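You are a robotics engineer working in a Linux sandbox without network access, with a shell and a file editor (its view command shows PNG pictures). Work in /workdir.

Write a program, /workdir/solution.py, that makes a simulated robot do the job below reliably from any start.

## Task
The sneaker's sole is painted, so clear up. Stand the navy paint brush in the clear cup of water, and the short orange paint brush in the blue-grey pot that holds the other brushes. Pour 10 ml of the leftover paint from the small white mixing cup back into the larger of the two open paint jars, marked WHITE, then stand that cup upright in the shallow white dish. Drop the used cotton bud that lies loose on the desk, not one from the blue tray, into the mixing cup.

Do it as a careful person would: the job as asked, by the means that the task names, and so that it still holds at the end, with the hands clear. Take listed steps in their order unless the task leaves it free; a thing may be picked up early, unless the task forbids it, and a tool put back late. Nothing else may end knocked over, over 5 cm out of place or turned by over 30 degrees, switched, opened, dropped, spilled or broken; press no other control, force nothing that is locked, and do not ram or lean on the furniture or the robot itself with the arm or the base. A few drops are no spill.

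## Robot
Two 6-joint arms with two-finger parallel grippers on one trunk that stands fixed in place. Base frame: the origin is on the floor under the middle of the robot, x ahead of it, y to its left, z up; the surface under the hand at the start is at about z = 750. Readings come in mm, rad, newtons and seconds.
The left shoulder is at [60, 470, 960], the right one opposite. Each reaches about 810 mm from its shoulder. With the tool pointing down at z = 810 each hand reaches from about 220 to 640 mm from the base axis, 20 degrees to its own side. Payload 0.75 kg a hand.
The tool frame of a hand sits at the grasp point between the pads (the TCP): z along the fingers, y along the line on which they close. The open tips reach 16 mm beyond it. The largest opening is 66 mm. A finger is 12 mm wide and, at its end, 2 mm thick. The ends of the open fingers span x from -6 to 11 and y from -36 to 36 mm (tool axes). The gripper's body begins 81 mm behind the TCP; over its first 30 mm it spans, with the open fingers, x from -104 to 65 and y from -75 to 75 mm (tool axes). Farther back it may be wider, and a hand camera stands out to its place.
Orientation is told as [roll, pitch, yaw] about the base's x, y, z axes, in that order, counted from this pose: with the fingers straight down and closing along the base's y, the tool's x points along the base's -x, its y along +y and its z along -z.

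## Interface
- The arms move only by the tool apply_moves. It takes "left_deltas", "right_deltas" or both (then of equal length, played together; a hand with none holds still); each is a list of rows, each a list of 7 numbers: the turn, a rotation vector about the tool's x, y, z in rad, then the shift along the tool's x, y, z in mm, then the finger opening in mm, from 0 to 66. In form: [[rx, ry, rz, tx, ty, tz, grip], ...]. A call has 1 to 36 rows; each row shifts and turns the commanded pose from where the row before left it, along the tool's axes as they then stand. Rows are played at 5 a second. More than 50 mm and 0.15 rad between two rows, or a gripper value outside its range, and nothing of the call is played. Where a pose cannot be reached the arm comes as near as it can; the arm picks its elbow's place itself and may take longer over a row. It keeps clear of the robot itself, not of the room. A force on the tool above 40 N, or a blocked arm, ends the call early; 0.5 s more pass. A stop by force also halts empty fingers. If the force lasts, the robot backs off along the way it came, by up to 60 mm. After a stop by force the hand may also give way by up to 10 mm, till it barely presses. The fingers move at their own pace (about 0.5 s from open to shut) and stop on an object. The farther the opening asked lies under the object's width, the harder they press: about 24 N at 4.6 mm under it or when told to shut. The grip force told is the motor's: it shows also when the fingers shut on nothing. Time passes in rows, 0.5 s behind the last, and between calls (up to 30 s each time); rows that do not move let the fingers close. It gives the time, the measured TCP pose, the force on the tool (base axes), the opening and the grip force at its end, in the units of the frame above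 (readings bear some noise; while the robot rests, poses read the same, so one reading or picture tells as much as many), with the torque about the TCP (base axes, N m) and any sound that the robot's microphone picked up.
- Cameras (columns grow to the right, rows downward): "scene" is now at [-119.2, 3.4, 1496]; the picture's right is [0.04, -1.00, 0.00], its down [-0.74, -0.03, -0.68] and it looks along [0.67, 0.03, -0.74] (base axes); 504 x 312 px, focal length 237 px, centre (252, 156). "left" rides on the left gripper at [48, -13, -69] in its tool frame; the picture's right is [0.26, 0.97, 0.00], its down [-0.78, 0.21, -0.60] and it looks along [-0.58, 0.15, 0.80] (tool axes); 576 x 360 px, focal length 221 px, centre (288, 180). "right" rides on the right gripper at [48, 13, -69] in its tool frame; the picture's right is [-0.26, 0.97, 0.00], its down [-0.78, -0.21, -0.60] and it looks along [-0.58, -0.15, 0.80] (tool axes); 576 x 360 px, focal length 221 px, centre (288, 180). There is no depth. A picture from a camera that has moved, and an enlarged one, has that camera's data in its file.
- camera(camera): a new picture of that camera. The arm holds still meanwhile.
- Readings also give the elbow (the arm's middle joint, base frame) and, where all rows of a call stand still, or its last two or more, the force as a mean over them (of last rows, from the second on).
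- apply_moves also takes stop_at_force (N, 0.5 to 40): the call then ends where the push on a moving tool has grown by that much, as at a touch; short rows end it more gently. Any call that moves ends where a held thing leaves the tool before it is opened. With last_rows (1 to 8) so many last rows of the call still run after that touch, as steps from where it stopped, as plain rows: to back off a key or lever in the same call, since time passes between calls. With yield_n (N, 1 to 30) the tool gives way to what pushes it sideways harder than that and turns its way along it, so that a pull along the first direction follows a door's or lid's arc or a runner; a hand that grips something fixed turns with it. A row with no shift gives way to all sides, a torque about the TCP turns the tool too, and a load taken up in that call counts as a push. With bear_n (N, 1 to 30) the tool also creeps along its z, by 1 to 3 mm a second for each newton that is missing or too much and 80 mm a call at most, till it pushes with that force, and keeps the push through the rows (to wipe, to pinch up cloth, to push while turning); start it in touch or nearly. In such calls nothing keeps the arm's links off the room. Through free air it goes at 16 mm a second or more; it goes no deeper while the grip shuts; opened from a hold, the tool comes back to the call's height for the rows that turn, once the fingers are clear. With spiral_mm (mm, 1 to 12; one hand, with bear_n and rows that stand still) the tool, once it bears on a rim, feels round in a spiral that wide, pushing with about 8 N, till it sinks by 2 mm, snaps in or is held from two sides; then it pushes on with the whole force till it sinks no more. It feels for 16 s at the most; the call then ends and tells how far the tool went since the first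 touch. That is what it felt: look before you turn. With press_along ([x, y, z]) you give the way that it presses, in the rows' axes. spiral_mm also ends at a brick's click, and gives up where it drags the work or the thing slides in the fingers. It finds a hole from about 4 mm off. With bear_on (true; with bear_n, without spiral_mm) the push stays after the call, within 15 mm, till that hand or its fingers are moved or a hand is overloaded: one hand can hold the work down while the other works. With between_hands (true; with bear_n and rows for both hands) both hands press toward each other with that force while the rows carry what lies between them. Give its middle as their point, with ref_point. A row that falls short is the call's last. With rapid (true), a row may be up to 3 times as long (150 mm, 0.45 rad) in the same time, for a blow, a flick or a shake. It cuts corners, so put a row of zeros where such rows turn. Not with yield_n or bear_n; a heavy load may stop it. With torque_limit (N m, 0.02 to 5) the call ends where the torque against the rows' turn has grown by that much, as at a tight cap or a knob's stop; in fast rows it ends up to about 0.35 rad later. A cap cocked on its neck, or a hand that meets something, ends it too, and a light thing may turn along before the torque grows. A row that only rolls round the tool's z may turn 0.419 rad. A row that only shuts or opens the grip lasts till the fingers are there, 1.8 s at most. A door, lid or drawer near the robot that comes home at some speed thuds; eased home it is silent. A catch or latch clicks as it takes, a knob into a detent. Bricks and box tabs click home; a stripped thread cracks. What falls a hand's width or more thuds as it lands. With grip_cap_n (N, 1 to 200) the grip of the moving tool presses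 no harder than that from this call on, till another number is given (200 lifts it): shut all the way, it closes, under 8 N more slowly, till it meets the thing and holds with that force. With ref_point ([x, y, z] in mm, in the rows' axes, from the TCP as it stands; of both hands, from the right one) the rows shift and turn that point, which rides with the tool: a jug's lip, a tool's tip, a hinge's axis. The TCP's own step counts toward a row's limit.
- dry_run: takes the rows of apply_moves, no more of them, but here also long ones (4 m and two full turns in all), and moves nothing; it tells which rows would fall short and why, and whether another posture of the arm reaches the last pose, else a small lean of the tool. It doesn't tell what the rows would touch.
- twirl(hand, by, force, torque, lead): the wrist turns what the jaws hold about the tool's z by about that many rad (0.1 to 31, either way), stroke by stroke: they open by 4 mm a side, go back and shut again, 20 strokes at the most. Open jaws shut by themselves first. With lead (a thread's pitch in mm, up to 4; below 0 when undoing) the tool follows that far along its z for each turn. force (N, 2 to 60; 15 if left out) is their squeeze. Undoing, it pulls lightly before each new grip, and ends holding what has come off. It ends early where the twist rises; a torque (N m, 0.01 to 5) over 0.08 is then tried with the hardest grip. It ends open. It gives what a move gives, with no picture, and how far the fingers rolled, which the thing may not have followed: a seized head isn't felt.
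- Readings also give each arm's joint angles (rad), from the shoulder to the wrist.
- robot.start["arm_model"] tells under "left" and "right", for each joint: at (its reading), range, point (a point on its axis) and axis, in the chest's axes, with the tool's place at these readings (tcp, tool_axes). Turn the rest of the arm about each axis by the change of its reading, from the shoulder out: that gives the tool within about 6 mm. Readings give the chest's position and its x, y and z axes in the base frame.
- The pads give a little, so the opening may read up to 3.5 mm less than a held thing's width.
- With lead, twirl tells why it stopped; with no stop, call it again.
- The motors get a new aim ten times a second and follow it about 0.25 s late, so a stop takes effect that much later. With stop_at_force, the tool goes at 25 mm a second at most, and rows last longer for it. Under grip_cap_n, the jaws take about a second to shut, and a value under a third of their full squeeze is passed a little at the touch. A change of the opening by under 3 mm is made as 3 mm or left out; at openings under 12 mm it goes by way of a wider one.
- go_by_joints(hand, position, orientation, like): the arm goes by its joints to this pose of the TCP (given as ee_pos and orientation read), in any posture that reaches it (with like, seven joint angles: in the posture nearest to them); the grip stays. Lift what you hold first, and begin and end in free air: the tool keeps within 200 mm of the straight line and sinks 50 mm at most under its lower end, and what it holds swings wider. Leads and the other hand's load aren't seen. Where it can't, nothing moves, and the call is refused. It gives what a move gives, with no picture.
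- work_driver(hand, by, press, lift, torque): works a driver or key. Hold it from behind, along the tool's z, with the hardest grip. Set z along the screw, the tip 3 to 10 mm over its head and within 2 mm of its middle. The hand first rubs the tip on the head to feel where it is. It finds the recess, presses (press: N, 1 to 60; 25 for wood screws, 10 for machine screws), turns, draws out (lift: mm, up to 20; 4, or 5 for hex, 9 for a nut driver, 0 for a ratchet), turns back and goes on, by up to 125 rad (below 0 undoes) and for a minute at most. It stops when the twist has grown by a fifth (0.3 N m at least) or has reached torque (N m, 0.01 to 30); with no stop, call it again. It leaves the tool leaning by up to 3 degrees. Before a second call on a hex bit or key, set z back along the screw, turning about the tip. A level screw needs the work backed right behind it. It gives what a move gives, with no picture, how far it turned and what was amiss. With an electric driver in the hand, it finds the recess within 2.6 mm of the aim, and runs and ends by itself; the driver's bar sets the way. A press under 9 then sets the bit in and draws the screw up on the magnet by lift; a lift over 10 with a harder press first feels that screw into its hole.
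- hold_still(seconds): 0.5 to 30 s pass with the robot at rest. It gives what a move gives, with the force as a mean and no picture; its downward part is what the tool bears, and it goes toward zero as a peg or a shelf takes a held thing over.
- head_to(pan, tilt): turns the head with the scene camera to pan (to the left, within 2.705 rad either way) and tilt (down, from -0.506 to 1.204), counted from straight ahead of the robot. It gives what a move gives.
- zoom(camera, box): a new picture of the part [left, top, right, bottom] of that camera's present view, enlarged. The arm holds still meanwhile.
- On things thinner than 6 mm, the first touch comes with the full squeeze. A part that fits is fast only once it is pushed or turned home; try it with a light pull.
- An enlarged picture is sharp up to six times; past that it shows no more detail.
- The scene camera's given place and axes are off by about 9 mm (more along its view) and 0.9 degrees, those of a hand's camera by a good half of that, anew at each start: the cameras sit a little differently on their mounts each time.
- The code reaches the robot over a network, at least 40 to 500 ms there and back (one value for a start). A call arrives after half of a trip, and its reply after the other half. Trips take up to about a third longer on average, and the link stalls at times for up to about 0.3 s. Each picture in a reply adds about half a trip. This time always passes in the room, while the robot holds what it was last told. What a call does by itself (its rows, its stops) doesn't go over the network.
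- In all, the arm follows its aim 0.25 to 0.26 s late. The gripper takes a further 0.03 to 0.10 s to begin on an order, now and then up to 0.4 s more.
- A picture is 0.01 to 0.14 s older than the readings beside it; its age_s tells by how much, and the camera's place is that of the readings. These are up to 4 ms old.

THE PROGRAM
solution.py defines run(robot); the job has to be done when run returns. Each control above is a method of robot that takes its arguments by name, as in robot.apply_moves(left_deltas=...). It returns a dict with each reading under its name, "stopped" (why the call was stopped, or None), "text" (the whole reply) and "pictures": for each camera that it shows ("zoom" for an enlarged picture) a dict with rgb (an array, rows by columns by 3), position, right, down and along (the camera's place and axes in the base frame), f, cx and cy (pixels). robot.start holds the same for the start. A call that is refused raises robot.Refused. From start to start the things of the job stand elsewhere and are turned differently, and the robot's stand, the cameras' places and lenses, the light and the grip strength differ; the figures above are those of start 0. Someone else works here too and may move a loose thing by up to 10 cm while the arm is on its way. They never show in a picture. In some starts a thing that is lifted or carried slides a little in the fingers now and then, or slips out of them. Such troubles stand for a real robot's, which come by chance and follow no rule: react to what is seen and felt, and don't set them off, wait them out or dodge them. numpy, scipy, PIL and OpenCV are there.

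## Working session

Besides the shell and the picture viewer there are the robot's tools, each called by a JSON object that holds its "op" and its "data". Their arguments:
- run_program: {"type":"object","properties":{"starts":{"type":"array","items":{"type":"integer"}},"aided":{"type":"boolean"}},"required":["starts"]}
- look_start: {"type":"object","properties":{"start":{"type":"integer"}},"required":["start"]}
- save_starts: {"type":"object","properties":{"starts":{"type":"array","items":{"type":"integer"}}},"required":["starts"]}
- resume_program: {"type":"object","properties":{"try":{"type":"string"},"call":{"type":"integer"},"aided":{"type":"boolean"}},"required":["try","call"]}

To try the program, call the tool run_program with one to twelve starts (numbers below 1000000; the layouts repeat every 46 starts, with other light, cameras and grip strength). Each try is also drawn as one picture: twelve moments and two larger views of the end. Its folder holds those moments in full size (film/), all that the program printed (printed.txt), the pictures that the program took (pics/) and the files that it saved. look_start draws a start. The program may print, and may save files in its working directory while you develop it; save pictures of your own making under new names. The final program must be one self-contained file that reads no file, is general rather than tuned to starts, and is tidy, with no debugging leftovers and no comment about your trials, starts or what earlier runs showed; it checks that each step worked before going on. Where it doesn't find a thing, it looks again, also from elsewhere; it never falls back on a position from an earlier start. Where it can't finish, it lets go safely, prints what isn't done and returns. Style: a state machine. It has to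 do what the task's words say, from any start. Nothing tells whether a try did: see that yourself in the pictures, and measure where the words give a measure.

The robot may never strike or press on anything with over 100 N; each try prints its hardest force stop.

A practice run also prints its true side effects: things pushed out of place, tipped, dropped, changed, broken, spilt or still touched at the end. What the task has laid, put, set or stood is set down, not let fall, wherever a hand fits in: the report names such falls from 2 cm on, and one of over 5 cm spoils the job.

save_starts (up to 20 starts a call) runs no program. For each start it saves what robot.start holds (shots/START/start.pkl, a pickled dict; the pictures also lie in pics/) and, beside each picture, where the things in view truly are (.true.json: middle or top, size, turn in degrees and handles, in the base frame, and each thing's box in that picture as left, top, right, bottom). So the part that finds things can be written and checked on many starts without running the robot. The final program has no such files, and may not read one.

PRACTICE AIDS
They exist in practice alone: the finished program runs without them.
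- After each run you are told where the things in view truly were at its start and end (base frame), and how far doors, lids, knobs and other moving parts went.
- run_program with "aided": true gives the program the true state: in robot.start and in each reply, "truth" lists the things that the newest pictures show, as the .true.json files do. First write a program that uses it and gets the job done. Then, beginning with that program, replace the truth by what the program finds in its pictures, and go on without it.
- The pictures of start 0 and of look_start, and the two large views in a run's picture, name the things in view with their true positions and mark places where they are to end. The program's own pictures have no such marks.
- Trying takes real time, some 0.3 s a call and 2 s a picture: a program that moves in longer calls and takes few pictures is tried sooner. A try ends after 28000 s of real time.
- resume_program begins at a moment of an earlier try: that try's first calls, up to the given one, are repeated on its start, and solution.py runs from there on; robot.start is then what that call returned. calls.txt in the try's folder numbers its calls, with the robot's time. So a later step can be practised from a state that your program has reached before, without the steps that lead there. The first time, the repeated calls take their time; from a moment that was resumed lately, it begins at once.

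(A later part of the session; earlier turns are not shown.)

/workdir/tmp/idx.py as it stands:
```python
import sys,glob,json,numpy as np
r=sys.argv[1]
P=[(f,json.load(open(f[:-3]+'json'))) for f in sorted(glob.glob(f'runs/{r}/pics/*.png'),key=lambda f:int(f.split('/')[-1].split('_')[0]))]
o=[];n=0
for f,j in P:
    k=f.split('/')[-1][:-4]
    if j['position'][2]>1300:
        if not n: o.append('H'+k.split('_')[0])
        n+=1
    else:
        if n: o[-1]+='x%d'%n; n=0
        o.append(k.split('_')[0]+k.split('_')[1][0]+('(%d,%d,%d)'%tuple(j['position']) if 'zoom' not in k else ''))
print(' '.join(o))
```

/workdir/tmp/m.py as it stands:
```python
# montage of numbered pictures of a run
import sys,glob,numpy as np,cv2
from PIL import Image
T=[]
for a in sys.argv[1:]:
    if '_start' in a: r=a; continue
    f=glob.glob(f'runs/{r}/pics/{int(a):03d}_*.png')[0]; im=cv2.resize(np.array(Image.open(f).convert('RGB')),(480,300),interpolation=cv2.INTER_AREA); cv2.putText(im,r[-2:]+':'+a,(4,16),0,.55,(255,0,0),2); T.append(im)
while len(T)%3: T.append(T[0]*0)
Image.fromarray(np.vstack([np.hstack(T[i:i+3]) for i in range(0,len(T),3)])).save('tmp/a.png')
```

View /workdir/tmp/a1.png

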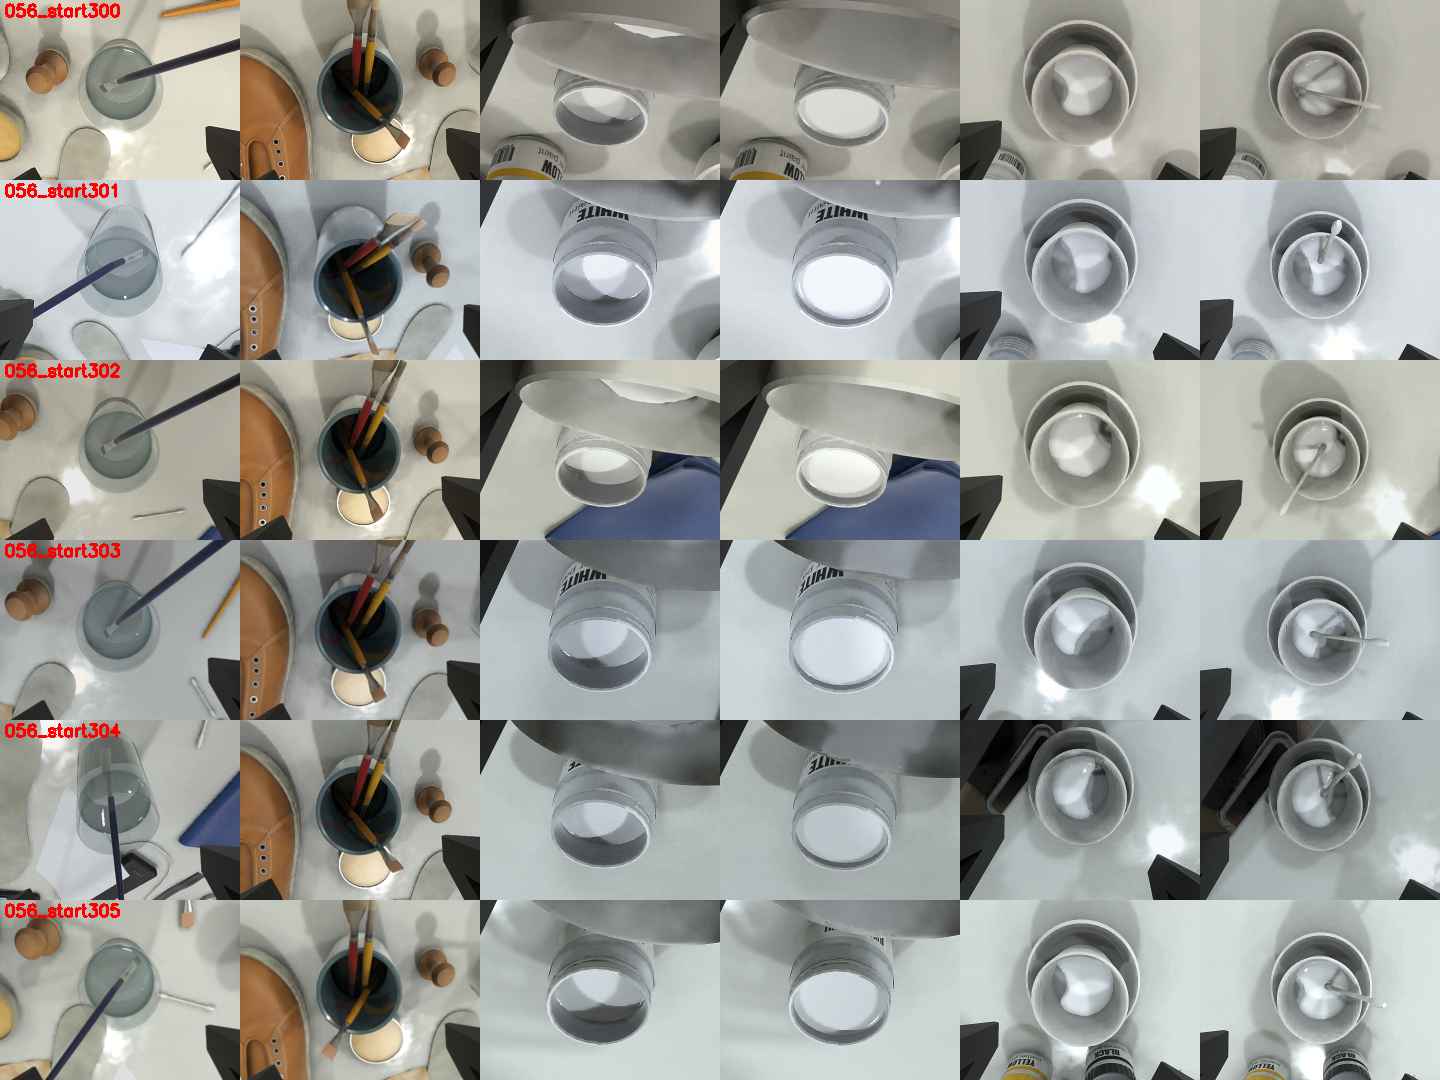

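View /workdir/tmp/a2.png

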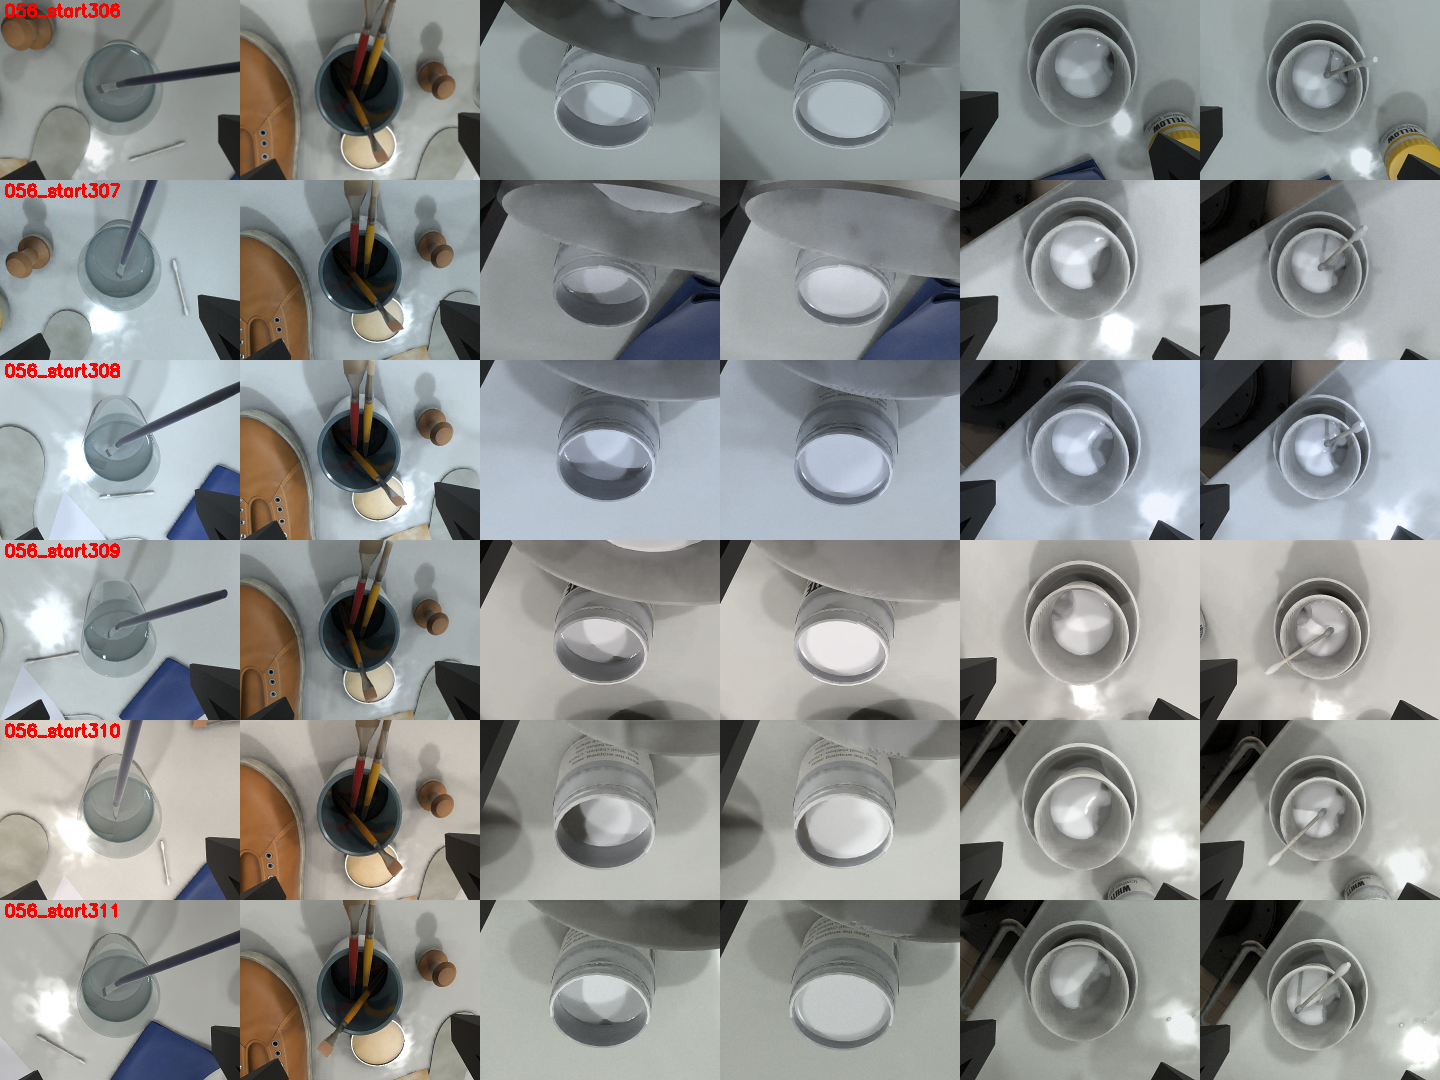

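```bash
cd /workdir && for r in 056_start310 056_start311 056_start306 056_start309; do echo $r; ./py tmp/idx.py $r; done; grep -n -i -E "stopped|left the tool" runs/056_start310/calls.txt | head; ./py tmp/m.py 055_start289 127 213 217
```

```text
056_start310
H000x1 000l(294,80,1104) 000r(299,-218,1141) H005x7 015l(278,193,1063) 019l(353,130,1069) 023l(330,137,1058) 027l(345,183,1062) H031x6 040r(317,-124,1060) 044r(369,-89,1066) 048r(337,-103,1042) 052r(345,-35,1065) H056x6 065l(199,230,928) 066z 070l(282,223,882) 071z 075l(192,147,884) 076z 080l(283,200,945) 081z 085l(371,208,900) 086z 090l(289,114,902) 091z 095l(201,82,953) 096z 100l(286,63,905) 101z 105l(176,2,907) 106z 112r(383,-125,1006) 113z 117r(394,-26,961) 118z 122r(479,-142,964) 123z 126r(439,-282,1064) 127z 133l(441,105,964) 134z 141r(240,-413,862) H155x6 163r(265,-337,891) 181r(267,-338,905) 189r(490,-159,986) H190x2 199r(393,-111,1022) 200z H204x6 213r(387,-47,873) 232r(385,-50,875) 238r(521,-316,1051) H239x2 248r(438,-281,1071) 249z H252x6 260l(309,45,882) 268l(306,46,887) 271l(462,259,884) 275l(432,238,915) 276z 279l(393,197,918) 280z 284l(343,149,908) 287l(343,148,907) 294l(433,237,918) 295z 300l(406,254,873) 303l(373,242,904) 304z 307l(318,203,884) 316l(222,196,934) 317z H320x6 329l(490,27,875) H354x6 362l(427,79,966) 363z 366l(386,26,922) 367z 370l(501,165,957) 371z 375l(539,84,885) 396l(536,85,889) 400l(322,222,863) H401x2 409l(224,192,969) 410z H413
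056_start311
H000x1 000l(299,61,1105) 000r(218,-100,1150) H005x7 015l(291,216,1064) 019l(372,160,1069) 022l(345,166,1060) 026l(357,213,1063) H030x6 039r(325,-243,1060) 042r(382,-222,1069) 046r(388,-198,1057) 050r(394,-179,1059) H054x6 063l(195,193,925) 064z 067l(280,179,881) 068z 072l(182,109,881) 073z 077l(269,274,941) 078z 081l(355,290,903) 082z 086l(283,185,899) 087z 091l(296,172,949) 092z 095l(381,181,904) 096z 100l(298,88,901) 101z 107r(373,-96,1008) 108z 112r(379,-24,960) 113z 116r(456,-114,964) 117z 121r(442,-328,1065) 122z 126r(465,-111,956) 127z 130r(216,-293,890) 150r(225,-294,907) 154r(443,-104,1040) H155x1 160r(440,-103,1046) H161x2 170r(389,-89,1028) 171z H175x6 184r(283,-319,835) 200r(282,-322,845) 204r(527,-306,1078) H205x2 214r(439,-327,1072) 215z H219x6 227l(296,76,880) 235l(293,78,886) 238l(318,55,882) 242l(324,92,920) 243z 246l(338,145,921) 247z 251l(352,216,913) 254l(351,218,910) 261l(325,90,920) 262z 267l(318,57,879) 270l(324,91,921) 271z 275l(338,147,921) 276z 281l(356,219,911) 284l(354,222,907) 291l(323,94,917) 292z 296l(317,57,883) 299l(328,94,919) 300z 305l(341,151,917) 306z 310l(355,225,903) 313l(355,228,904) 320l(326,93,917) 321z 328l(418,173,872) 331l(382,159,908) 332z 335l(320,146,885) 344l(218,156,932) 345z H348x6 357r(549,-129,828) 373r(547,-134,825) 376r(267,128,967) H377x2 388l(219,153,962) 389z H392
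056_start306
H000x1 000l(291,88,1104) 000r(315,-195,1105) H004x7 014l(295,232,1063) 018l(381,179,1066) 022l(355,183,1060) 025l(362,232,1064) H029x6 038r(279,-235,1062) 041r(335,-209,1067) 045r(338,-185,1058) 049r(340,-165,1061) H053x6 062l(269,282,932) 063z 066l(343,315,881) 067z 071l(280,206,883) 072z 076l(235,192,942) 077z 081l(326,193,901) 082z 086l(230,105,899) 087z 091l(301,180,948) 092z 095l(388,191,904) 096z 100l(306,92,903) 101z 107r(353,-172,1007) 108z 112r(366,-75,961) 113z 117r(447,-183,969) 118z 122r(391,-288,1070) 123z 126r(418,-82,961) 128z 133r(313,-455,860) 148r(314,-450,879) 153r(440,-112,1076) H154x2 163r(390,-134,1039) 164z H168x6 177r(306,-171,837) 194r(335,-171,853) 199r(505,-301,1080) H200x2 209r(393,-287,1074) 210z H213x6 222l(436,173,864) 229l(438,173,873) 233l(376,276,872) 236l(364,244,917) 237z 240l(334,195,915) 241z 246l(295,133,913) 249l(295,130,912) 256l(363,243,914) 257z 261l(328,434,856) 265l(333,398,899) 266z 269l(331,332,871) 278l(295,267,927) 279z H282x6 293l(423,25,851) 314l(422,33,857) H319x6 327l(357,45,968) 328z 332l(359,40,862) 349l(358,40,869) 353l(334,225,951) H354x2 362l(298,266,966) 363z H366
056_start309
H000x1 000l(262,160,1143) 000r(226,-79,1126) H005x7 015l(293,268,1065) 019l(383,220,1067) 023l(357,224,1059) 027l(362,272,1064) H031x6 040r(328,-194,1061) 044r(383,-167,1068) 048r(367,-160,1056) 052r(390,-123,1057) H056x6 065l(259,365,928) 066z 070l(332,406,884) 071z 075l(303,293,881) 076z 080l(245,276,945) 081z 085l(329,296,902) 086z 090l(263,196,901) 091z 095l(261,206,950) 096z 100l(348,215,906) 101z 105l(267,122,903) 106z 112r(392,-77,1002) 113z 117r(371,-5,943) 118z 122r(472,-115,942) 123z 126r(442,-285,1063) 127z 131r(345,-72,1012) 132z 138l(399,89,960) 139z 142l(355,-19,941) 143z 147l(465,134,953) 148z 154r(385,-157,1030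) 155z 158r(425,-101,976) 159z 163r(312,-77,836) 179r(308,-80,844) 183r(431,-50,1068) H184x2 196r(390,-85,1018) 197z H201x6 209r(330,-227,834) 225r(329,-229,843) 230r(551,-291,1066) H231x2 240r(443,-286,1072) 241z H245x6 253l(310,69,871) 261l(307,69,879) 264l(256,78,874) 267l(274,104,919) 268z 271l(302,150,920) 272z 277l(338,214,918) 280l(340,217,917) 287l(273,103,915) 288z 292l(232,206,861) 296l(257,227,903) 297z 300l(305,276,875) 309l(299,349,931) 311z H314x12 328r(466,-126,951) 329z 333r(540,-116,831) 353r(540,-112,838) 356r(291,-7,831) H364x6 373l(257,125,872) 387l(255,125,882) 391l(376,381,949) H392x2 400l(301,346,967) 401z H404
```

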